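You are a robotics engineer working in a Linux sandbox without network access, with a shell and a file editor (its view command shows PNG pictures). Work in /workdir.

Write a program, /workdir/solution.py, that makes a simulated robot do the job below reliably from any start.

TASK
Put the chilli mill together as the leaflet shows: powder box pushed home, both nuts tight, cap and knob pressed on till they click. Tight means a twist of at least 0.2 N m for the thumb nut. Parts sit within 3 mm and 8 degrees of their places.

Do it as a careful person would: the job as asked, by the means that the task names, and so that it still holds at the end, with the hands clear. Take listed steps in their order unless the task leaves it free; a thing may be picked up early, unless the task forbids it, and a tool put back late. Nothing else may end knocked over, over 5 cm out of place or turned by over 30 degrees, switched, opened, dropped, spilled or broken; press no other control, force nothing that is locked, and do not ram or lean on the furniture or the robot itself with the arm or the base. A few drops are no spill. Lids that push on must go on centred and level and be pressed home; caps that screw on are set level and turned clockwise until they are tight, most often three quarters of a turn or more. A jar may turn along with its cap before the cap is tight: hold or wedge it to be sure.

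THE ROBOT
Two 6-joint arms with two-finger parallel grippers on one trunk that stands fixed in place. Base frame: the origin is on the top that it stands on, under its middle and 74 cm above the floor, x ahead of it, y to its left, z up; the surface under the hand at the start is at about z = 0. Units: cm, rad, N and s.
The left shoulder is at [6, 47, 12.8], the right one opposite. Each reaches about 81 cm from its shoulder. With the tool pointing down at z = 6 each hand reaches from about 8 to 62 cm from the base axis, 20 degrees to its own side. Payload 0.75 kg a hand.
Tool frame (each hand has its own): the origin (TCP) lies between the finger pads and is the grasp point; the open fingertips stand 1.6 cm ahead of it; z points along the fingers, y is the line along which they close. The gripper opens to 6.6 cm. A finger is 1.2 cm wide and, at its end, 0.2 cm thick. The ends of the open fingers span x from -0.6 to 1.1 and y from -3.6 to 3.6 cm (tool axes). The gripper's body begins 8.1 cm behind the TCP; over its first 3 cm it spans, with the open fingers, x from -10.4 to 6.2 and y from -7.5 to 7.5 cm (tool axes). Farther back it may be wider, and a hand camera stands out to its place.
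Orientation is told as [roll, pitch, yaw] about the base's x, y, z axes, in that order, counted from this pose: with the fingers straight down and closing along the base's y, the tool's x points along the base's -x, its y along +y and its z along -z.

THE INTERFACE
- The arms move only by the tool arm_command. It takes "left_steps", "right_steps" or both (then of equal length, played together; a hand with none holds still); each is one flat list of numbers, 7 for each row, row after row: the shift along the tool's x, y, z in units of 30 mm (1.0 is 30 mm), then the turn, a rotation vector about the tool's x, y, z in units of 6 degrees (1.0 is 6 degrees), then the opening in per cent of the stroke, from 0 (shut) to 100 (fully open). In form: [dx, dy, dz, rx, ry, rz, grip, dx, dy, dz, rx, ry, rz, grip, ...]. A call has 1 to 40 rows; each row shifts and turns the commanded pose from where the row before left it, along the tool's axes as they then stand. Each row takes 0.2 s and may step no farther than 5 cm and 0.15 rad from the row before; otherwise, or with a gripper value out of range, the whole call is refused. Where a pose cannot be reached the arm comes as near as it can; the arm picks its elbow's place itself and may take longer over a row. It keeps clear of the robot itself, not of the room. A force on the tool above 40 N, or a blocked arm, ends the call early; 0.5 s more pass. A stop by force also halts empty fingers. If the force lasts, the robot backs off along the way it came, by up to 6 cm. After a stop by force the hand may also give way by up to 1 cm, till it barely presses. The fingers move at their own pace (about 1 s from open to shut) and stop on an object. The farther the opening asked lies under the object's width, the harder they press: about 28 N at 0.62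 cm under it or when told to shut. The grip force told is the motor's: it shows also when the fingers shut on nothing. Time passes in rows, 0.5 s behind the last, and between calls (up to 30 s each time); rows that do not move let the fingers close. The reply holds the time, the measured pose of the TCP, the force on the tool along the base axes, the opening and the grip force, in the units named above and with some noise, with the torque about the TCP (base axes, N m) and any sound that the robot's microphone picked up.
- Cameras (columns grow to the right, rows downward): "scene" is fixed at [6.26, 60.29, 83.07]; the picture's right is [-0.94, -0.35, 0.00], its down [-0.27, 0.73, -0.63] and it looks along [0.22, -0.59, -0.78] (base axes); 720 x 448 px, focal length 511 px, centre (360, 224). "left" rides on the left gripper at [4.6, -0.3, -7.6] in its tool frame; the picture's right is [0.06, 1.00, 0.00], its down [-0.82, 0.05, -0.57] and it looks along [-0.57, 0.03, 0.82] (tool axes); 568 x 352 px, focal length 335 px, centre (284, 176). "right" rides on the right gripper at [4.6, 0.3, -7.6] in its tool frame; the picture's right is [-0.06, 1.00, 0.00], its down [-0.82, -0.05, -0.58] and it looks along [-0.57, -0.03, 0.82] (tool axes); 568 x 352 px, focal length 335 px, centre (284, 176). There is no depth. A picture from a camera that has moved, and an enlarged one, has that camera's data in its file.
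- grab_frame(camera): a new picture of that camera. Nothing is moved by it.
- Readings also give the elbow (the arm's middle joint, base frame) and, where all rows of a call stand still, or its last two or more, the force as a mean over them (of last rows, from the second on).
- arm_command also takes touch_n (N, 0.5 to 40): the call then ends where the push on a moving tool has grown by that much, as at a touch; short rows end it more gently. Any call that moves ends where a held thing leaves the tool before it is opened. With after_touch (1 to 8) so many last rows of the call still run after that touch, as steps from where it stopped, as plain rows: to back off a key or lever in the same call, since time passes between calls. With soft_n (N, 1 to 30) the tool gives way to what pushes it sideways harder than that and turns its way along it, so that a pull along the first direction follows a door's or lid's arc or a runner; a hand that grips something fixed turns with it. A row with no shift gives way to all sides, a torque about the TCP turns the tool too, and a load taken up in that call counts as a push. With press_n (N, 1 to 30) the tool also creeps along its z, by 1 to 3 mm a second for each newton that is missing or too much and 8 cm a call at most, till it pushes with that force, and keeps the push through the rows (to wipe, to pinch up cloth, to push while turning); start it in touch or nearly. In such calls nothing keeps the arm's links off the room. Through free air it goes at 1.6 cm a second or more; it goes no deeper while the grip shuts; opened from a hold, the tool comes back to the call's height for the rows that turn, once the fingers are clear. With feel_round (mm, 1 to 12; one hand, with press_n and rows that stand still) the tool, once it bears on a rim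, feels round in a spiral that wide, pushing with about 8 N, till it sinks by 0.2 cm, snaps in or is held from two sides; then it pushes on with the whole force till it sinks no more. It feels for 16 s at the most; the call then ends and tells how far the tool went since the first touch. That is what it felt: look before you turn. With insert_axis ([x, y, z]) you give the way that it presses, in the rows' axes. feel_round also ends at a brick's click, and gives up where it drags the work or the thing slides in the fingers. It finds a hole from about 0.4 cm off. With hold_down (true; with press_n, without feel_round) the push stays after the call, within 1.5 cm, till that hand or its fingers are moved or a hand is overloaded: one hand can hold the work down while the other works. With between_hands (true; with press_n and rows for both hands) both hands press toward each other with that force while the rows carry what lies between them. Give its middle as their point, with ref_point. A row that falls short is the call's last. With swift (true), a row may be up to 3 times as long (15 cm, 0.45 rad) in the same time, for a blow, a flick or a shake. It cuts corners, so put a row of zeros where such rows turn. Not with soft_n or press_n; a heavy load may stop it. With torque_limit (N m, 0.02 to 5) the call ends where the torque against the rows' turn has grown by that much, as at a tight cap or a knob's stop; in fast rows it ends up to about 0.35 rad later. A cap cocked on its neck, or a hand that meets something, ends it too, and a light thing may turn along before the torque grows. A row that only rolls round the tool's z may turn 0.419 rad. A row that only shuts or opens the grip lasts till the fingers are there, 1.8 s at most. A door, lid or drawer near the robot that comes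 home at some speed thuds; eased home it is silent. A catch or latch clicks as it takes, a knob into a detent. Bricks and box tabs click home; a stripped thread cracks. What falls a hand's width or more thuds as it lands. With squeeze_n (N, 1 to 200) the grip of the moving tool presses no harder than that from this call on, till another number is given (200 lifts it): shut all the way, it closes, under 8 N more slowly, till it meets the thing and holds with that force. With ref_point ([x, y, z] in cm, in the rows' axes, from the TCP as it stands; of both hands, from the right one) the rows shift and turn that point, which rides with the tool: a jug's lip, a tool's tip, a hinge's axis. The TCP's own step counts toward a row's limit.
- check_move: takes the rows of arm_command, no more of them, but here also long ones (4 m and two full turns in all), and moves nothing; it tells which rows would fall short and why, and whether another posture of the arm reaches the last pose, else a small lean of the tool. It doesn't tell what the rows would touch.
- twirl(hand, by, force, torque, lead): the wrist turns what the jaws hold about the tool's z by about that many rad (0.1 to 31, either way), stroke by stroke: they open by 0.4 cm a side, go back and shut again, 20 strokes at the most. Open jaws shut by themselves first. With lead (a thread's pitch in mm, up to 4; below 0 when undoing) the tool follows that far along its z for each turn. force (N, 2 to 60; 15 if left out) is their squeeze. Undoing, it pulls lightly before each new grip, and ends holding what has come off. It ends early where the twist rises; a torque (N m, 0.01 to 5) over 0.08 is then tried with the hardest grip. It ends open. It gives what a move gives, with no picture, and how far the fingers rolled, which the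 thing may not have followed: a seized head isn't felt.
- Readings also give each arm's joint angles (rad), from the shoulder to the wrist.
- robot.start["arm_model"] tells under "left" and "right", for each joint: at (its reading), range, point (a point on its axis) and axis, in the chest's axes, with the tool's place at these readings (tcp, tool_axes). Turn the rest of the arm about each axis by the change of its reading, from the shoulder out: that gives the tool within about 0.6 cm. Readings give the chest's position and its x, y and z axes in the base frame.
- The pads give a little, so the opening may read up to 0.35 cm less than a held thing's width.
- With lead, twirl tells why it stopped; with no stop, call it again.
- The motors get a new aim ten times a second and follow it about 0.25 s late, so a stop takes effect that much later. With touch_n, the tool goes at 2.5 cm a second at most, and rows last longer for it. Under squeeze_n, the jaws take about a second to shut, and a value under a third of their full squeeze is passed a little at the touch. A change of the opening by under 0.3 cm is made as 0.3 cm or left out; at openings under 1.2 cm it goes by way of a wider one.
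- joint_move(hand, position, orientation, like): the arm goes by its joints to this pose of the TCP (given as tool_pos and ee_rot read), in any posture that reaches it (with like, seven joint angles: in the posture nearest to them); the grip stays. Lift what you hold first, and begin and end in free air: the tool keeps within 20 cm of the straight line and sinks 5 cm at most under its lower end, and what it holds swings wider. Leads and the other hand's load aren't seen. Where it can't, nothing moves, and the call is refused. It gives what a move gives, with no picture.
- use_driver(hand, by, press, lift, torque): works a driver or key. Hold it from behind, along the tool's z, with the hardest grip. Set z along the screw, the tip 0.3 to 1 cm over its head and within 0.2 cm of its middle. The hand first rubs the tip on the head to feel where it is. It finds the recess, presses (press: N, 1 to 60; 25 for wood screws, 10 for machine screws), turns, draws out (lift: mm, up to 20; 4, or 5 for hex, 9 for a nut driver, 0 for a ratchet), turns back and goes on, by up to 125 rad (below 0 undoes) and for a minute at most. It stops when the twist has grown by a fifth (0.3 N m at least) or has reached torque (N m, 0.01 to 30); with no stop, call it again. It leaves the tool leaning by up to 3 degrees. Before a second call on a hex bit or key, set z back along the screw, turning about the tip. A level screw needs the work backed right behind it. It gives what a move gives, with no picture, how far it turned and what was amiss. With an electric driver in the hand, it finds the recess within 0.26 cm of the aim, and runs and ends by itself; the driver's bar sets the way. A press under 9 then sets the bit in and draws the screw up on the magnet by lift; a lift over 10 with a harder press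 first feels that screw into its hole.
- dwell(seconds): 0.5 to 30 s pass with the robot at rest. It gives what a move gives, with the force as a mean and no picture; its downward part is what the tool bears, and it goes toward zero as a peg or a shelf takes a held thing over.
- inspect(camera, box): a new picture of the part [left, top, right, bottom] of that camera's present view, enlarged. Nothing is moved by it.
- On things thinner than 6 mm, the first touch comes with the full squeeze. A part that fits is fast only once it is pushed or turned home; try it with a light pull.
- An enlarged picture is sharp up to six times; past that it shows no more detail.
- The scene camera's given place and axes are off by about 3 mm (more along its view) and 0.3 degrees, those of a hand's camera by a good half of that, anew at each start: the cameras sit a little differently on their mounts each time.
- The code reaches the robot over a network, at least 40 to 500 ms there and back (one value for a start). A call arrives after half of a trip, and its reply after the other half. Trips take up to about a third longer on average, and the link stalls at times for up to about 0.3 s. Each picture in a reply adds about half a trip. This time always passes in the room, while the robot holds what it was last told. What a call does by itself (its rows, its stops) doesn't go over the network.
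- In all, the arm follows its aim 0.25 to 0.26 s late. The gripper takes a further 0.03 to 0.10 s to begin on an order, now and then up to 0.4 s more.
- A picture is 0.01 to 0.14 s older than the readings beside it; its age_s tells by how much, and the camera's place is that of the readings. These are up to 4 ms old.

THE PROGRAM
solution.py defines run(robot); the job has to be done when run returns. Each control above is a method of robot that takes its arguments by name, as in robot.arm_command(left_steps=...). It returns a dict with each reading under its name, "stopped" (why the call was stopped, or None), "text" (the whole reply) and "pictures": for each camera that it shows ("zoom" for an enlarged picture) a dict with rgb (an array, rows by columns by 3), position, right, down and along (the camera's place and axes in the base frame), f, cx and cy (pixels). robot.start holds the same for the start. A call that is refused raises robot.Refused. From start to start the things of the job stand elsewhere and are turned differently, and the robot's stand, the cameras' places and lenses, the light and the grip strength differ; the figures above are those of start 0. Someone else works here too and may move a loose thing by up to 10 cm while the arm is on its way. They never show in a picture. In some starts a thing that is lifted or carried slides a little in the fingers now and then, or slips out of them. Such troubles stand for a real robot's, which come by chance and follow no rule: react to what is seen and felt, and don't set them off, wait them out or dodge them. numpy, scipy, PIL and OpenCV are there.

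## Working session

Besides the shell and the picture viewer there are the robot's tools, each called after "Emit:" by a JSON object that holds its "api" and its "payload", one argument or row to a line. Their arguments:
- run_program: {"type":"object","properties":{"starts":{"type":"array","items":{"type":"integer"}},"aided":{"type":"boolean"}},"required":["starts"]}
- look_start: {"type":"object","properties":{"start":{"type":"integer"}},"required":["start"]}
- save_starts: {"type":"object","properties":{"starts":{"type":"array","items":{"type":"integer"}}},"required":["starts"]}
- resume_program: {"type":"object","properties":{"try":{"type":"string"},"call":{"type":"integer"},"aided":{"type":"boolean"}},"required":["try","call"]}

Start 0 reads:
clock: 0.0
left_tool_pos: [33.5, 11.62, 25.19]
left_ee_rot: [0.01, 0.007, 0.0]
left_force: [0.5, -0.4, 0.3]
left_moment: [-0.01, 0.02, 0.01]
left_width: 6.59
left_finger_force: 0.1
left_joint angles: [0.909, 0.342, 0.0, 1.023, 0.0, 1.789, 0.909]
left_elbow: [15.59, 34.61, 39.1]
right_tool_pos: [30.86, -17.45, 28.21]
right_ee_rot: [-0.009, 0.007, 0.002]
right_force: [0.1, 0.6, 0.3]
right_moment: [-0.02, 0.02, -0.01]
right_width: 6.59
right_finger_force: 0.0
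right_joint angles: [0.871, 0.12, 0.0, 1.239, 0.0, 1.794, 0.869]
right_elbow: [12.09, -39.69, 41.89]
chest position: [-0.0, -0.01, 12.79]
chest axes: [[1.0, 0.0, 0.0], [0.0, 1.0, 0.0], [0.0, 0.0, 1.0]]
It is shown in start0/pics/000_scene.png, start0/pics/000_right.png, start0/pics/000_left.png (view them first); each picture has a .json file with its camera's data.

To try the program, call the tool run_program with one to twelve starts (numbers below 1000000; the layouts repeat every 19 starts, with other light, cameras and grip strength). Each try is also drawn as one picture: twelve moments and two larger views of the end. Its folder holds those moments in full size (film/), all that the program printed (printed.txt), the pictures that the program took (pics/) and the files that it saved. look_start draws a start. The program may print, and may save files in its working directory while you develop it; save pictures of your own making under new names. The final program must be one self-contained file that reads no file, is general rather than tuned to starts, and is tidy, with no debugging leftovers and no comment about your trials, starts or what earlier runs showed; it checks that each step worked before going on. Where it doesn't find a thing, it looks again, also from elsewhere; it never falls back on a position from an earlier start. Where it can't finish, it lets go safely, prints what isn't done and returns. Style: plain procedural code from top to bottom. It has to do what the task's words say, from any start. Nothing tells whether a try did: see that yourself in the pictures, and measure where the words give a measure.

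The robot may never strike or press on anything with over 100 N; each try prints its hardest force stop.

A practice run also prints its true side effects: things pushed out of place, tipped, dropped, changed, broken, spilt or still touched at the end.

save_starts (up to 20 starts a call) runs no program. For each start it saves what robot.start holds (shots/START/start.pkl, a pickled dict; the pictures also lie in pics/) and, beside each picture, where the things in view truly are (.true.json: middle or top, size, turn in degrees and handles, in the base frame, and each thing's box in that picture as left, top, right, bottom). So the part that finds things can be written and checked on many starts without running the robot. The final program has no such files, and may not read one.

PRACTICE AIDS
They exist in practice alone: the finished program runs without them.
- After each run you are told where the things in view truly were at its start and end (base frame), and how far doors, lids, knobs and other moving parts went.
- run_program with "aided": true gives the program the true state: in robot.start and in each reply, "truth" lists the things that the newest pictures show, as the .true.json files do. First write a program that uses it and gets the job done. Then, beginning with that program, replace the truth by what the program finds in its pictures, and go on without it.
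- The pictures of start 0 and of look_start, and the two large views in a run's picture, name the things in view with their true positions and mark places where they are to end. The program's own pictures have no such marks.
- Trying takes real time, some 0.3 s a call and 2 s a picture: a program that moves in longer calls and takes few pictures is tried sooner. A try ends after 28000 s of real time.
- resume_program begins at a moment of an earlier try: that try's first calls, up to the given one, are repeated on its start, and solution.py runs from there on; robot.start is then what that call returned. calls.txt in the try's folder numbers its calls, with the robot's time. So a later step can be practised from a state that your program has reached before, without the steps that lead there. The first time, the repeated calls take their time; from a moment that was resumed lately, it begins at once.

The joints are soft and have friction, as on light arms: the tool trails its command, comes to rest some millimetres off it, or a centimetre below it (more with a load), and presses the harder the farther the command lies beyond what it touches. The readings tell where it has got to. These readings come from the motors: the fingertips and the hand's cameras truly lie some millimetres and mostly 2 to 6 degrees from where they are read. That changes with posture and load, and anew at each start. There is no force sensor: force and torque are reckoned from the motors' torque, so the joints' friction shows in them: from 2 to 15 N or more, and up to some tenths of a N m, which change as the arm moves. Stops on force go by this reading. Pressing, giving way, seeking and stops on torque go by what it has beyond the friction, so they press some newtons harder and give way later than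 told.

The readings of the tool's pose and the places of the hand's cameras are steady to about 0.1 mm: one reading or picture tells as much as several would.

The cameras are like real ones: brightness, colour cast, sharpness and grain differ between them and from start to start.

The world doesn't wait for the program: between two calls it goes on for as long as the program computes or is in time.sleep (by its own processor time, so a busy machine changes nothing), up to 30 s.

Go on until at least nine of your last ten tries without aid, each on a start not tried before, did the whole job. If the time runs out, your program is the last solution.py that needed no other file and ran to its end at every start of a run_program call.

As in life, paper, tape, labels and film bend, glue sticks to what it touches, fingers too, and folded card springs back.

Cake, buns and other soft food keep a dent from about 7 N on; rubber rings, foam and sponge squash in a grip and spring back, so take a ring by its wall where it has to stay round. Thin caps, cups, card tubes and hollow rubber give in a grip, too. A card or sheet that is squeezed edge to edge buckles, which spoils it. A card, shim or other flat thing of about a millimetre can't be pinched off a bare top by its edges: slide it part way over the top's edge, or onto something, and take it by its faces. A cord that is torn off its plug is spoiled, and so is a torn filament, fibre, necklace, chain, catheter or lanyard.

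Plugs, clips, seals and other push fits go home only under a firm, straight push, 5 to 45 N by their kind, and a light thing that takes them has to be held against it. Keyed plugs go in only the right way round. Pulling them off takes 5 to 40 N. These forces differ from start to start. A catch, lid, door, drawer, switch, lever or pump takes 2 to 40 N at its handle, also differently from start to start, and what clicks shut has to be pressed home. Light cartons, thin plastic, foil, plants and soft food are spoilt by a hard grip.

```bash
cd /workdir; ls -laR . | head -50; cat start0/pics/*.json; nproc; free -g; python3 -c "import cv2, scipy, numpy; print(cv2.__version__, scipy.__version__, numpy.__version__)"
```

```text
.:
total 16
drwxr-xr-x  4 agent agent 4096 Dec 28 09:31 .
drwxr-xr-x 22 root  root  4096 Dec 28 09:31 ..
drwxr-xr-x  2 agent agent 4096 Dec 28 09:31 pics
drwxr-xr-x  3 agent agent 4096 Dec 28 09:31 start0

./pics:
total 8
drwxr-xr-x 2 agent agent 4096 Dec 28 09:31 .
drwxr-xr-x 4 agent agent 4096 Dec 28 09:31 ..

./start0:
total 12
drwxr-xr-x 3 agent agent 4096 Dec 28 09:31 .
drwxr-xr-x 4 agent agent 4096 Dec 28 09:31 ..
drwxr-xr-x 2 agent agent 4096 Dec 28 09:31 pics

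./start0/pics:
total 988
drwxr-xr-x 2 agent agent   4096 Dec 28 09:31 .
drwxr-xr-x 3 agent agent   4096 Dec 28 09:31 ..
-rw-r--r-- 1 agent agent    195 Jan  1  1970 000_left.json
-rw-r--r-- 1 agent agent 221159 Jan  1  1970 000_left.png
-rw-r--r-- 1 agent agent    198 Jan  1  1970 000_right.json
-rw-r--r-- 1 agent agent 283387 Jan  1  1970 000_right.png
-rw-r--r-- 1 agent agent    195 Jan  1  1970 000_scene.json
-rw-r--r-- 1 agent agent 482906 Jan  1  1970 000_scene.png
{"position": [28.92, 11.28, 32.84], "right": [-0.0583, 0.9982, 0.0113], "down": [0.8212, 0.0415, 0.5691], "along": [0.5677, 0.0424, -0.8221], "f": 335.1, "cx": 284.0, "cy": 176.0, "age_s": 0.018}{"position": [26.34, -17.15, 35.87], "right": [0.0582, 0.9983, -0.0084], "down": [0.8209, -0.0431, 0.5696], "along": [0.5682, -0.0401, -0.8219], "f": 335.1, "cx": 284.0, "cy": 176.0, "age_s": 0.046}{"position": [6.26, 60.29, 83.07], "right": [-0.9372, -0.3487, 0.0], "down": [-0.2717, 0.7303, -0.6268], "along": [0.2186, -0.5874, -0.7792], "f": 510.7, "cx": 360.0, "cy": 224.0, "age_s": 0.018}2
               total        used        free      shared  buff/cache   available
Mem:               3           0           3           0           0           3
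Swap:              0           0           0
4.12.0 1.16.1 2.3.5
```

View /workdir/start0/pics/000_scene.png

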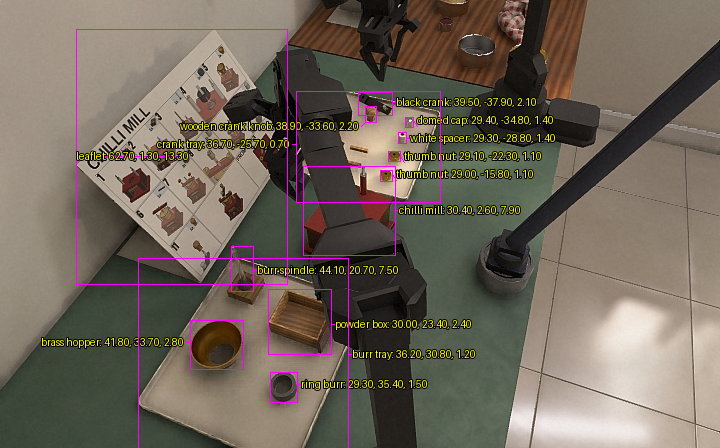

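View /workdir/start0/pics/000_right.png

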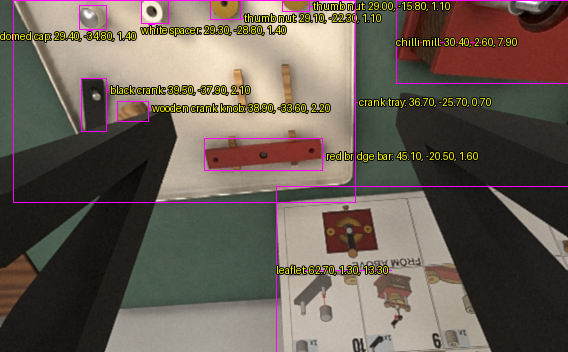

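View /workdir/start0/pics/000_left.png

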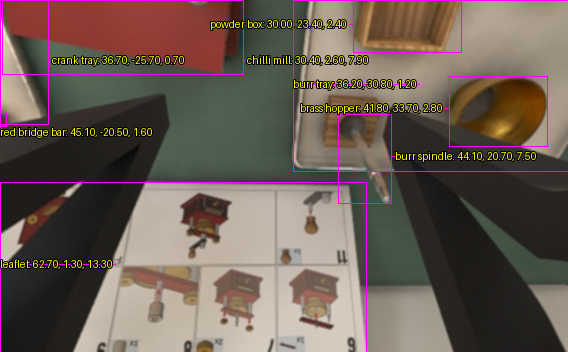

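Emit:
{"api": "save_starts", "payload": {
  "starts": [0,1,2,3,4,5,6,7,8,9,10,11,12,13,14,15,16,17,18]
}}

```text
shots/0: start.pkl, pics/000_scene.true.json, pics/000_right.true.json, pics/000_left.true.json
shots/1: start.pkl, pics/000_scene.true.json, pics/000_right.true.json, pics/000_left.true.json
shots/2: start.pkl, pics/000_scene.true.json, pics/000_right.true.json, pics/000_left.true.json
shots/3: start.pkl, pics/000_scene.true.json, pics/000_right.true.json, pics/000_left.true.json
shots/4: start.pkl, pics/000_scene.true.json, pics/000_right.true.json, pics/000_left.true.json
shots/5: start.pkl, pics/000_scene.true.json, pics/000_right.true.json, pics/000_left.true.json
shots/6: start.pkl, pics/000_scene.true.json, pics/000_right.true.json, pics/000_left.true.json
shots/7: start.pkl, pics/000_scene.true.json, pics/000_right.true.json, pics/000_left.true.json
shots/8: start.pkl, pics/000_scene.true.json, pics/000_right.true.json, pics/000_left.true.json
shots/9: start.pkl, pics/000_scene.true.json, pics/000_right.true.json, pics/000_left.true.json
shots/10: start.pkl, pics/000_scene.true.json, pics/000_right.true.json, pics/000_left.true.json
shots/11: start.pkl, pics/000_scene.true.json, pics/000_right.true.json, pics/000_left.true.json
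shots/12: start.pkl, pics/000_scene.true.json, pics/000_right.true.json, pics/000_left.true.json
shots/13: start.pkl, pics/000_scene.true.json, pics/000_right.true.json, pics/000_left.true.json
shots/14: start.pkl, pics/000_scene.true.json, pics/000_right.true.json, pics/000_left.true.json
shots/15: start.pkl, pics/000_scene.true.json, pics/000_right.true.json, pics/000_left.true.json
shots/16: start.pkl, pics/000_scene.true.json, pics/000_right.true.json, pics/000_left.true.json
shots/17: start.pkl, pics/000_scene.true.json, pics/000_right.true.json, pics/000_left.true.json
shots/18: start.pkl, pics/000_scene.true.json, pics/000_right.true.json, pics/000_left.true.json
```

```bash
cd /workdir; ls -R shots/0; cat shots/0/pics/000_scene.true.json; python3 -c "
import pickle
d=pickle.load(open('shots/0/start.pkl','rb'))
for k,v in d.items():
    if k=='pictures':
        for c,p in v.items(): print(c,{a:(b if a!='rgb' else b.shape) for a,b in p.items()})
    else: print(k,':',v)
"
```

```text
shots/0:
pics
start.pkl

shots/0/pics:
000_left.json
000_left.png
000_left.true.json
000_right.json
000_right.png
000_right.true.json
000_scene.json
000_scene.png
000_scene.true.json
{"time_s": 0.0, "things": [{"name": "chilli mill", "centre": [30.4, 2.6, 7.9], "size": [15.0, 13.0, 15.7], "yaw": 81.0, "tilt": 0, "foot_top_z": [0.0, 15.7], "box": [303, 166, 395, 255]}, {"name": "powder box", "centre": [30.0, 23.4, 2.4], "size": [8.4, 12.0, 4.0], "yaw": -91.0, "tilt": 0, "foot_top_z": [0.4, 4.4], "box": [268, 289, 331, 354]}, {"name": "burr spindle", "centre": [44.1, 20.7, 7.5], "size": [2.9, 2.9, 13.4], "yaw": -91.0, "tilt": 0, "foot_top_z": [0.8, 14.2], "box": [231, 246, 253, 291]}, {"name": "ring burr", "centre": [29.3, 35.4, 1.5], "size": [4.2, 4.2, 2.1], "yaw": -91.0, "tilt": 0,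 "foot_top_z": [0.4, 2.5], "box": [270, 372, 297, 402]}, {"name": "brass hopper", "centre": [41.8, 33.7, 2.8], "size": [8.5, 8.5, 4.8], "yaw": -91.0, "tilt": 0, "foot_top_z": [0.4, 5.2], "box": [190, 320, 243, 369]}, {"name": "red bridge bar", "centre": [45.1, -20.5, 1.6], "size": [13.4, 2.4, 0.7], "yaw": -89.0, "tilt": 0, "foot_top_z": [1.2, 1.9]}, {"name": "white spacer", "centre": [29.3, -28.8, 1.4], "size": [1.9, 1.9, 2.0], "yaw": -89.0, "tilt": 0, "foot_top_z": [0.4, 2.4], "box": [398, 132, 406, 143]}, {"name": "black crank", "centre": [39.5, -37.9, 2.1], "size": [9.1, 2.0, 2.7], "yaw": 162.0, "tilt": 32, "foot_top_z": [0.4, 3.8], "box": [358, 92, 392, 115]}, {"name": "thumb nut", "centre": [29.0, -15.8, 1.1], "size": [2.6, 2.6, 1.4], "yaw": -89.0, "tilt": 0, "foot_top_z": [0.4, 1.8], "box": [380, 170, 392, 181]}, {"name": "thumb nut", "centre": [29.1, -22.3, 1.1], "size": [2.6, 2.6, 1.4], "yaw": -89.0, "tilt": 0, "foot_top_z": [0.4, 1.8], "box": [388, 151, 400, 161]}, {"name": "domed cap", "centre": [29.4, -34.8, 1.4], "size": [1.8, 1.8, 2.0], "yaw": -89.0, "tilt": 0, "foot_top_z": [0.4, 2.4], "box": [405, 117, 413, 127]}, {"name": "wooden crank knob", "centre": [38.9, -33.6, 2.2], "size": [2.7, 2.7, 3.5], "yaw": -89.0, "tilt": 0, "foot_top_z": [0.4, 3.9], "box": [365, 106, 376, 122]}, {"name": "crank tray", "centre": [36.7, -25.7, 0.7], "size": [31.0, 28.0, 1.4], "yaw": -89.0, "tilt": 0, "foot_top_z": [0.0, 1.4], "box": [296, 91, 440, 202]}, {"name": "burr tray", "centre": [36.2, 30.8, 1.2], "size": [31.0, 28.0, 2.4], "yaw": -91.0, "tilt": 0, "foot_top_z": [0.0, 2.4], "box": [138, 258, 348, 448]}, {"name": "leaflet", "centre": [62.7, 1.3, 13.3], "size": [42.0, 19.3, 26.5], "yaw": -90.0, "tilt": 0, "foot_top_z": [0.0, 26.5], "box": [76, 29, 287, 284]}]}stopped : None
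text : clock: 0.0
left_tool_pos: [33.5, 11.62, 25.19]
left_ee_rot: [0.01, 0.007, 0.0]
left_force: [0.5, -0.4, 0.3]
left_moment: [-0.01, 0.02, 0.01]
left_width: 6.59
left_finger_force: 0.1
left_joint angles: [0.909, 0.342, 0.0, 1.023, 0.0, 1.789, 0.909]
left_elbow: [15.59, 34.61, 39.1]
right_tool_pos: [30.86, -17.45, 28.21]
right_ee_rot: [-0.009, 0.007, 0.002]
right_force: [0.1, 0.6, 0.3]
right_moment: [-0.02, 0.02, -0.01]
right_width: 6.59
right_finger_force: 0.0
right_joint angles: [0.871, 0.12, 0.0, 1.239, 0.0, 1.794, 0.869]
right_elbow: [12.09, -39.69, 41.89]
chest position: [-0.0, -0.01, 12.79]
chest axes: [[1.0, 0.0, 0.0], [0.0, 1.0, 0.0], [0.0, 0.0, 1.0]]
clock : 0.0
left_tool_pos : [33.5, 11.62, 25.19]
left_ee_rot : [0.01, 0.007, 0.0]
left_force : [0.5, -0.4, 0.3]
left_moment : [-0.01, 0.02, 0.01]
left_width : 6.59
left_finger_force : 0.1
left_joint angles : [0.909, 0.342, 0.0, 1.023, 0.0, 1.789, 0.909]
left_elbow : [15.59, 34.61, 39.1]
right_tool_pos : [30.86, -17.45, 28.21]
right_ee_rot : [-0.009, 0.007, 0.002]
right_force : [0.1, 0.6, 0.3]
right_moment : [-0.02, 0.02, -0.01]
right_width : 6.59
right_finger_force : 0.0
right_joint angles : [0.871, 0.12, 0.0, 1.239, 0.0, 1.794, 0.869]
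right_elbow : [12.09, -39.69, 41.89]
chest position : [-0.0, -0.01, 12.79]
chest axes : [[1.0, 0.0, 0.0], [0.0, 1.0, 0.0], [0.0, 0.0, 1.0]]
scene {'position': array([ 6.26, 60.29, 83.07]), 'right': array([-0.9372, -0.3487,  0.    ]), 'down': array([-0.2717,  0.7303, -0.6268]), 'along': array([ 0.2186, -0.5874, -0.7792]), 'f': 510.7, 'cx': 360.0, 'cy': 224.0, 'age_s': 0.018, 'rgb': (448, 720, 3)}
right {'position': array([ 26.34, -17.15,  35.87]), 'right': array([ 0.0582,  0.9983, -0.0084]), 'down': array([ 0.8209, -0.0431,  0.5696]), 'along': array([ 0.5682, -0.0401, -0.8219]), 'f': 335.1, 'cx': 284.0, 'cy': 176.0, 'age_s': 0.046, 'rgb': (352, 568, 3)}
left {'position': array([28.92, 11.28, 32.84]), 'right': array([-0.0583,  0.9982,  0.0113]), 'down': array([0.8212, 0.0415, 0.5691]), 'along': array([ 0.5677,  0.0424, -0.8221]), 'f': 335.1, 'cx': 284.0, 'cy': 176.0, 'age_s': 0.018, 'rgb': (352, 568, 3)}
arm_model : {'left': {'at': [0.91001, 0.34278, 0.0, 1.02346, 0.00035, 1.78844, 0.90844], 'range': [[-3.05433, 3.05433], [-1.81514, 1.22173], [0.0, 0.0], [0.03491, 3.10669], [-3.05433, 3.05433], [-1.8326, 2.19911], [-3.05433, 3.05433]], 'point': [[6.0, 47.0, -4.8], [6.0, 47.0, 0.0], [6.0, 47.0, 0.0], [15.63, 34.61, 26.26], [27.65, 19.15, 30.32], [33.66, 11.42, 32.35], [33.57, 11.52, 21.88]], 'axis': [[0.0, 0.0, -1.0], [0.7895, 0.6137, 0.0], [0.0, 0.0, 0.0], [0.7895, 0.6137, 0.0], [-0.6009, 0.7731, -0.2032], [0.7896, 0.6136, -0.0003], [0.0083, -0.0101, 0.9999]], 'slides': [False, False, False, False, False, False, False], 'tcp': [33.5, 11.62, 12.38], 'tool_axes': [[-1.0, 0.0008, 0.0075], [0.0009, 0.9999, 0.0101], [-0.0075, 0.0101, -0.9999]]}, 'right': {'at': [0.87179, 0.1199, 0.0, 1.23918, 0.0, 1.79402, 0.86882], 'range': [[-3.05433, 3.05433], [-1.81514, 1.22173], [0.0, 0.0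], [0.03491, 3.10669], [-3.05433, 3.05433], [-1.8326, 2.19911], [-3.05433, 3.05433]], 'point': [[6.0, -47.0, -4.8], [6.0, -47.0, 0.0], [6.0, -47.0, 0.0], [12.11, -39.73, 29.08], [24.7, -24.76, 33.28], [30.99, -17.27, 35.38], [30.91, -17.37, 24.9]], 'axis': [[0.0, 0.0, 1.0], [-0.7655, 0.6435, 0.0], [0.0, 0.0, 0.0], [-0.7655, 0.6435, 0.0], [0.6291, 0.7484, 0.21], [-0.7655, 0.6435, 0.0], [-0.0075, -0.009, -0.9999]], 'slides': [False, False, False, False, False, False, False], 'tcp': [30.84, -17.45, 15.4], 'tool_axes': [[-1.0, -0.0022, 0.0068], [-0.0022, 1.0, -0.009], [-0.0067, -0.009, -0.9999]]}}
```

```bash
cd /workdir; python3 -c "
import json
for s in range(19):
    th={}
    for c in ['scene','left','right']:
        d=json.load(open(f'shots/{s}/pics/000_{c}.true.json'))
        for t in d['things']:
            th[(t['name'],tuple(t['centre']))]=t
    print('start',s)
    for k,t in sorted(th.items()):
        print('   ',t['name'],t['centre'],t['size'],t['yaw'],t['tilt'],t['foot_top_z'], {a:b for a,b in t.items() if a not in ('name','centre','size','yaw','tilt','foot_top_z','box')} or '')
" | head -130
python3 -c "
import cv2,numpy as np
ims=[cv2.imread(f'shots/{s}/pics/000_scene.png') for s in range(19)]
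print([i.shape for i in ims])
for k in range(0,19,6):
    g=ims[k:k+6]
    while len(g)<6: g.append(np.zeros_like(ims[0]))
    cv2.imwrite(f'pics/sc{k}.png',np.vstack([np.hstack(g[0:2]),np.hstack(g[2:4]),np.hstack(g[4:6])]))
"
```

```text
start 0
    black crank [39.5, -37.9, 2.1] [9.1, 2.0, 2.7] 162.0 32 [0.4, 3.8] 
    brass hopper [41.8, 33.7, 2.8] [8.5, 8.5, 4.8] -91.0 0 [0.4, 5.2] 
    burr spindle [44.1, 20.7, 7.5] [2.9, 2.9, 13.4] -91.0 0 [0.8, 14.2] 
    burr tray [36.2, 30.8, 1.2] [31.0, 28.0, 2.4] -91.0 0 [0.0, 2.4] 
    chilli mill [30.4, 2.6, 7.9] [15.0, 13.0, 15.7] 81.0 0 [0.0, 15.7] 
    crank tray [36.7, -25.7, 0.7] [31.0, 28.0, 1.4] -89.0 0 [0.0, 1.4] 
    domed cap [29.4, -34.8, 1.4] [1.8, 1.8, 2.0] -89.0 0 [0.4, 2.4] 
    leaflet [62.7, 1.3, 13.3] [42.0, 19.3, 26.5] -90.0 0 [0.0, 26.5] 
    powder box [30.0, 23.4, 2.4] [8.4, 12.0, 4.0] -91.0 0 [0.4, 4.4] 
    red bridge bar [45.1, -20.5, 1.6] [13.4, 2.4, 0.7] -89.0 0 [1.2, 1.9] 
    ring burr [29.3, 35.4, 1.5] [4.2, 4.2, 2.1] -91.0 0 [0.4, 2.5] 
    thumb nut [29.0, -15.8, 1.1] [2.6, 2.6, 1.4] -89.0 0 [0.4, 1.8] 
    thumb nut [29.1, -22.3, 1.1] [2.6, 2.6, 1.4] -89.0 0 [0.4, 1.8] 
    white spacer [29.3, -28.8, 1.4] [1.9, 1.9, 2.0] -89.0 0 [0.4, 2.4] 
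    wooden crank knob [38.9, -33.6, 2.2] [2.7, 2.7, 3.5] -89.0 0 [0.4, 3.9] 
start 1
    black crank [32.7, -20.9, 2.6] [9.1, 2.0, 2.7] -89.0 0 [1.2, 3.9] 
    brass hopper [36.2, 35.7, 2.8] [8.5, 8.5, 4.8] -89.0 0 [0.4, 5.2] 
    burr spindle [38.9, 22.7, 7.5] [2.9, 2.9, 13.4] -89.0 0 [0.8, 14.2] 
    burr tray [30.8, 32.7, 1.2] [31.0, 28.0, 2.4] -89.0 0 [0.0, 2.4] 
    chilli mill [29.8, 2.1, 7.9] [15.0, 13.0, 15.7] -174.0 0 [0.0, 15.7] 
    crank tray [31.8, -27.0, 0.7] [31.0, 28.0, 1.4] -89.0 0 [0.0, 1.4] 
    domed cap [24.4, -36.1, 1.4] [1.8, 1.8, 2.0] -89.0 0 [0.4, 2.4] 
    leaflet [58.2, 1.4, 13.3] [42.0, 19.3, 26.5] -92.0 0 [0.0, 26.5] 
    powder box [24.7, 25.1, 2.4] [8.4, 12.0, 4.0] -89.0 0 [0.4, 4.4] 
    red bridge bar [40.3, -21.9, 1.6] [13.4, 2.4, 0.7] -89.0 0 [1.2, 1.9] 
    ring burr [23.7, 37.1, 1.5] [4.2, 4.2, 2.1] -89.0 0 [0.4, 2.5] 
    thumb nut [24.2, -17.1, 1.1] [2.6, 2.6, 1.4] -89.0 0 [0.4, 1.8] 
    thumb nut [24.3, -23.6, 1.1] [2.6, 2.6, 1.4] -89.0 0 [0.4, 1.8] 
    white spacer [24.4, -30.1, 1.4] [1.9, 1.9, 2.0] -89.0 0 [0.4, 2.4] 
    wooden crank knob [33.9, -35.0, 2.2] [2.7, 2.7, 3.5] -89.0 0 [0.4, 3.9] 
start 2
    black crank [51.7, -30.4, 2.4] [9.1, 2.0, 2.7] -52.0 19 [0.0, 4.9] 
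    brass hopper [41.1, 31.3, 2.8] [8.5, 8.5, 4.8] -87.0 0 [0.4, 5.2] 
    burr spindle [44.1, 18.4, 7.5] [2.9, 2.9, 13.4] -87.0 0 [0.8, 14.2] 
    burr tray [35.7, 28.1, 1.2] [31.0, 28.0, 2.4] -87.0 0 [0.0, 2.4] 
    chilli mill [36.9, -2.2, 7.9] [15.0, 13.0, 15.7] 131.0 0 [0.0, 15.7] 
    crank tray [36.6, -33.1, 0.7] [31.0, 28.0, 1.4] -89.0 0 [0.0, 1.4] 
    domed cap [29.2, -42.2, 1.4] [1.8, 1.8, 2.0] -89.0 0 [0.4, 2.4] 
    leaflet [63.2, -1.3, 13.3] [42.0, 19.3, 26.5] -91.0 0 [0.0, 26.5] 
    powder box [30.0, 20.3, 2.4] [8.4, 12.0, 4.0] -87.0 0 [0.4, 4.4] 
    red bridge bar [45.0, -28.0, 1.6] [13.4, 2.4, 0.7] -89.0 0 [1.2, 1.9] 
    ring burr [28.5, 32.3, 1.5] [4.2, 4.2, 2.1] -87.0 0 [0.4, 2.5] 
    thumb nut [28.9, -23.2, 1.1] [2.6, 2.6, 1.4] -89.0 0 [0.4, 1.8] 
    thumb nut [29.0, -29.7, 1.1] [2.6, 2.6, 1.4] -89.0 0 [0.4, 1.8] 
    white spacer [29.1, -36.2, 1.4] [1.9, 1.9, 2.0] -89.0 0 [0.4, 2.4] 
    wooden crank knob [38.7, -41.1, 2.2] [2.7, 2.7, 3.5] -89.0 0 [0.4, 3.9] 
start 3
    black crank [32.9, -25.5, 2.1] [9.1, 2.0, 2.7] 30.0 26 [0.4, 3.7] 
    brass hopper [37.7, 35.3, 2.8] [8.5, 8.5, 4.8] -90.0 0 [0.4, 5.2] 
    burr spindle [40.2, 22.3, 7.5] [2.9, 2.9, 13.4] -90.0 0 [0.8, 14.2] 
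    burr tray [32.2, 32.4, 1.2] [31.0, 28.0, 2.4] -90.0 0 [0.0, 2.4] 
    chilli mill [31.1, 2.4, 7.9] [15.0, 13.0, 15.7] -57.0 0 [0.0, 15.7] 
    crank tray [31.5, -26.0, 0.7] [31.0, 28.0, 1.4] -90.0 0 [0.0, 1.4] 
    domed cap [24.0, -35.0, 1.4] [1.8, 1.8, 2.0] -90.0 0 [0.4, 2.4] 
    leaflet [57.5, 3.5, 13.3] [42.0, 19.3, 26.5] -90.0 0 [0.0, 26.5] 
    powder box [26.1, 24.9, 2.4] [8.4, 12.0, 4.0] -90.0 0 [0.4, 4.4] 
    red bridge bar [40.0, -21.0, 1.6] [13.4, 2.4, 0.7] -90.0 0 [1.2, 1.9] 
    ring burr [25.2, 36.9, 1.5] [4.2, 4.2, 2.1] -90.0 0 [0.4, 2.5] 
    thumb nut [24.0, -22.5, 1.1] [2.6, 2.6, 1.4] -90.0 0 [0.4, 1.8] 
    thumb nut [24.0, -16.0, 1.1] [2.6, 2.6, 1.4] -90.0 0 [0.4, 1.8] 
    white spacer [24.0, -29.0, 1.4] [1.9, 1.9, 2.0] -90.0 0 [0.4, 2.4] 
    wooden crank knob [33.5, -34.0, 2.2] [2.7, 2.7, 3.5] -90.0 0 [0.4, 3.9] 
start 4
    black crank [46.7, -37.6, 2.3] [9.1, 2.0, 2.7] -165.0 7 [0.4, 4.2] 
    brass hopper [40.9, 30.4, 2.8] [8.5, 8.5, 4.8] -88.0 0 [0.4, 5.2] 
    burr spindle [43.8, 17.5, 7.5] [2.9, 2.9, 13.4] -88.0 0 [0.8, 14.2] 
    burr tray [35.5, 27.2, 1.2] [31.0, 28.0, 2.4] -88.0 0 [0.0, 2.4] 
    chilli mill [36.8, -1.7, 7.9] [15.0, 13.0, 15.7] -114.0 0 [0.0, 15.7] 
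    crank tray [36.7, -29.4, 0.7] [31.0, 28.0, 1.4] -92.0 0 [0.0, 1.4] 
    domed cap [28.9, -38.2, 1.4] [1.8, 1.8, 2.0] -92.0 0 [0.4, 2.4] 
    leaflet [62.6, -3.0, 13.3] [42.0, 19.3, 26.5] -90.0 0 [0.0, 26.5] 
    powder box [29.6, 19.5, 2.4] [8.4, 12.0, 4.0] -88.0 0 [0.4, 4.4] 
    red bridge bar [45.4, -24.7, 1.6] [13.4, 2.4, 0.7] -92.0 0 [1.2, 1.9] 
    ring burr [28.4, 31.5, 1.5] [4.2, 4.2, 2.1] -88.0 0 [0.4, 2.5] 
    thumb nut [29.3, -25.7, 1.1] [2.6, 2.6, 1.4] -92.0 0 [0.4, 1.8] 
    white spacer [29.1, -32.2, 1.4] [1.9, 1.9, 2.0] -92.0 0 [0.4, 2.4] 
    wooden crank knob [38.4, -37.5, 2.2] [2.7, 2.7, 3.5] -92.0 0 [0.4, 3.9] 
start 5
    black crank [40.8, -36.9, 2.3] [9.1, 2.0, 2.7] -86.0 7 [0.4, 4.1] 
    brass hopper [36.5, 33.4, 2.8] [8.5, 8.5, 4.8] -92.0 0 [0.4, 5.2] 
    burr spindle [38.5, 20.3, 7.5] [2.9, 2.9, 13.4] -92.0 0 [0.8, 14.2] 
    burr tray [30.9, 30.6, 1.2] [31.0, 28.0, 2.4] -92.0 0 [0.0, 2.4] 
    chilli mill [28.2, 2.1, 7.9] [15.0, 13.0, 15.7] 156.0 0 [0.0, 15.7] 
    crank tray [31.5, -26.0, 0.7] [31.0, 28.0, 1.4] -90.0 0 [0.0, 1.4] 
    domed cap [24.0, -35.0, 1.4] [1.8, 1.8, 2.0] -90.0 0 [0.4, 2.4] 
    leaflet [57.9, -1.3, 13.3] [42.0, 19.3, 26.5] -89.0 0 [0.0, 26.5] 
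    powder box [24.5, 23.3, 2.4] [8.4, 12.0, 4.0] -92.0 0 [0.4, 4.4] 
    red bridge bar [40.0, -21.0, 1.6] [13.4, 2.4, 0.7] -90.0 0 [1.2, 1.9] 
    ring burr [24.1, 35.4, 1.5] [4.2, 4.2, 2.1] -92.0 0 [0.4, 2.5] 
    thumb nut [24.0, -22.5, 1.1] [2.6, 2.6, 1.4] -90.0 0 [0.4, 1.8] 
    thumb nut [24.0, -16.0, 1.1] [2.6, 2.6, 1.4] -90.0 0 [0.4, 1.8] 
    white spacer [24.0, -29.0, 1.4] [1.9, 1.9, 2.0] -90.0 0 [0.4, 2.4] 
    wooden crank knob [33.5, -34.0, 2.2] [2.7, 2.7, 3.5] -90.0 0 [0.4, 3.9] 
start 6
    black crank [36.4, -17.1, 2.5] [9.1, 2.0, 2.7] 142.0 12 [0.4, 4.5] 
    brass hopper [41.7, 40.4, 2.8] [8.5, 8.5, 4.8] -89.0 0 [0.4, 5.2] 
    burr spindle [44.4, 27.5, 7.5] [2.9, 2.9, 13.4] -89.0 0 [0.8, 14.2] 
    burr tray [36.2, 37.4, 1.2] [31.0, 28.0, 2.4] -89.0 0 [0.0, 2.4] 
    chilli mill [29.6, 10.3, 7.9] [15.0, 13.0, 15.7] -1.0 0 [0.0, 15.7] 
    crank tray [36.9, -19.7, 0.7] [31.0, 28.0, 1.4] -89.0 0 [0.0, 1.4] 
    domed cap [29.6, -28.8, 1.4] [1.8, 1.8, 2.0] -89.0 0 [0.4, 2.4] 
    leaflet [63.8, 5.3, 13.3] [42.0, 19.3, 26.5] -91.0 0 [0.0, 26.5] 
    powder box [30.2, 29.8, 2.4] [8.4, 12.0, 4.0] -89.0 0 [0.4, 4.4] 
    red bridge bar [45.3, -14.5, 1.6] [13.4, 2.4, 0.7] -89.0 0 [1.2, 1.9] 
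    ring burr [29.2, 41.8, 1.5] [4.2, 4.2, 2.1] -89.0 0 [0.4, 2.5] 
    thumb nut [29.2, -9.8, 1.1] [2.6, 2.6, 1.4] -89.0 0 [0.4, 1.8] 
    thumb nut [29.4, -16.3, 1.1] [2.6, 2.6, 1.4] -89.0 0 [0.4, 1.8] 
    wooden crank knob [39.1, -27.6, 2.2] [2.7, 2.7, 3.5] -89.0 0 [0.4, 3.9] 
start 7
    black crank [48.3, -46.5, 2.5] [9.1, 2.0, 2.7] 1.0 9 [0.4, 4.5] 
    brass hopper [42.7, 22.8, 2.8] [8.5, 8.5, 4.8] -90.0 0 [0.4, 5.2] 
    burr spindle [45.3, 9.9, 7.5] [2.9, 2.9, 13.4] -90.0 0 [0.8, 14.2] 
    burr tray [37.2, 19.8, 1.2] [31.0, 28.0, 2.4] -90.0 0 [0.0, 2.4] 
    chilli mill [36.8, -6.8, 7.9] [15.0, 13.0, 15.7] -92.0 0 [0.0, 15.7] 
    crank tray [36.5, -36.0, 0.7] [31.0, 28.0, 1.4] -90.0 0 [0.0, 1.4] 
    domed cap [29.0, -45.0, 1.4] [1.8, 1.8, 2.0] -90.0 0 [0.4, 2.4] 
    leaflet [63.4, -7.0, 13.3] [42.0, 19.3, 26.5] -92.0 0 [0.0, 26.5] 
    powder box [31.2, 12.2, 2.4] [8.4, 12.0, 4.0] -90.0 0 [0.4, 4.4] 
    red bridge bar [45.0, -31.0, 1.6] [13.4, 2.4, 0.7] -90.0 0 [1.2, 1.9] 
    ring burr [30.2, 24.2, 1.5] [4.2, 4.2, 2.1] -90.0 0 [0.4, 2.5] 
    thumb nut [29.0, -32.5, 1.1] [2.6, 2.6, 1.4] -90.0 0 [0.4, 1.8] 
    thumb nut [29.0, -26.0, 1.1] [2.6, 2.6, 1.4] -90.0 0 [0.4, 1.8] 
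    white spacer [29.0, -39.0, 1.4] [1.9, 1.9, 2.0] -90.0 0 [0.4, 2.4] 
    wooden crank knob [38.5, -44.0, 2.2] [2.7, 2.7, 3.5] -90.0 0 [0.4, 3.9] 
start 8
    black crank [34.2, -41.9, 2.6] [9.1, 2.0, 2.7] -121.0 17 [0.0, 5.1] 
    brass hopper [37.8, 34.8, 2.8] [8.5, 8.5, 4.8] -90.0 0 [0.4, 5.2] 
    burr spindle [40.2, 21.8, 7.5] [2.9, 2.9, 13.4] -90.0 0 [0.8, 14.2] 
[(448, 720, 3), (448, 720, 3), (448, 720, 3), (448, 720, 3), (448, 720, 3), (448, 720, 3), (448, 720, 3), (448, 720, 3), (448, 720, 3), (448, 720, 3), (448, 720, 3), (448, 720, 3), (448, 720, 3), (448, 720, 3), (448, 720, 3), (448, 720, 3), (448, 720, 3), (448, 720, 3), (448, 720, 3)]Exception ignored on flushing sys.stdout:
BrokenPipeError: [Errno 32] Broken pipe
```

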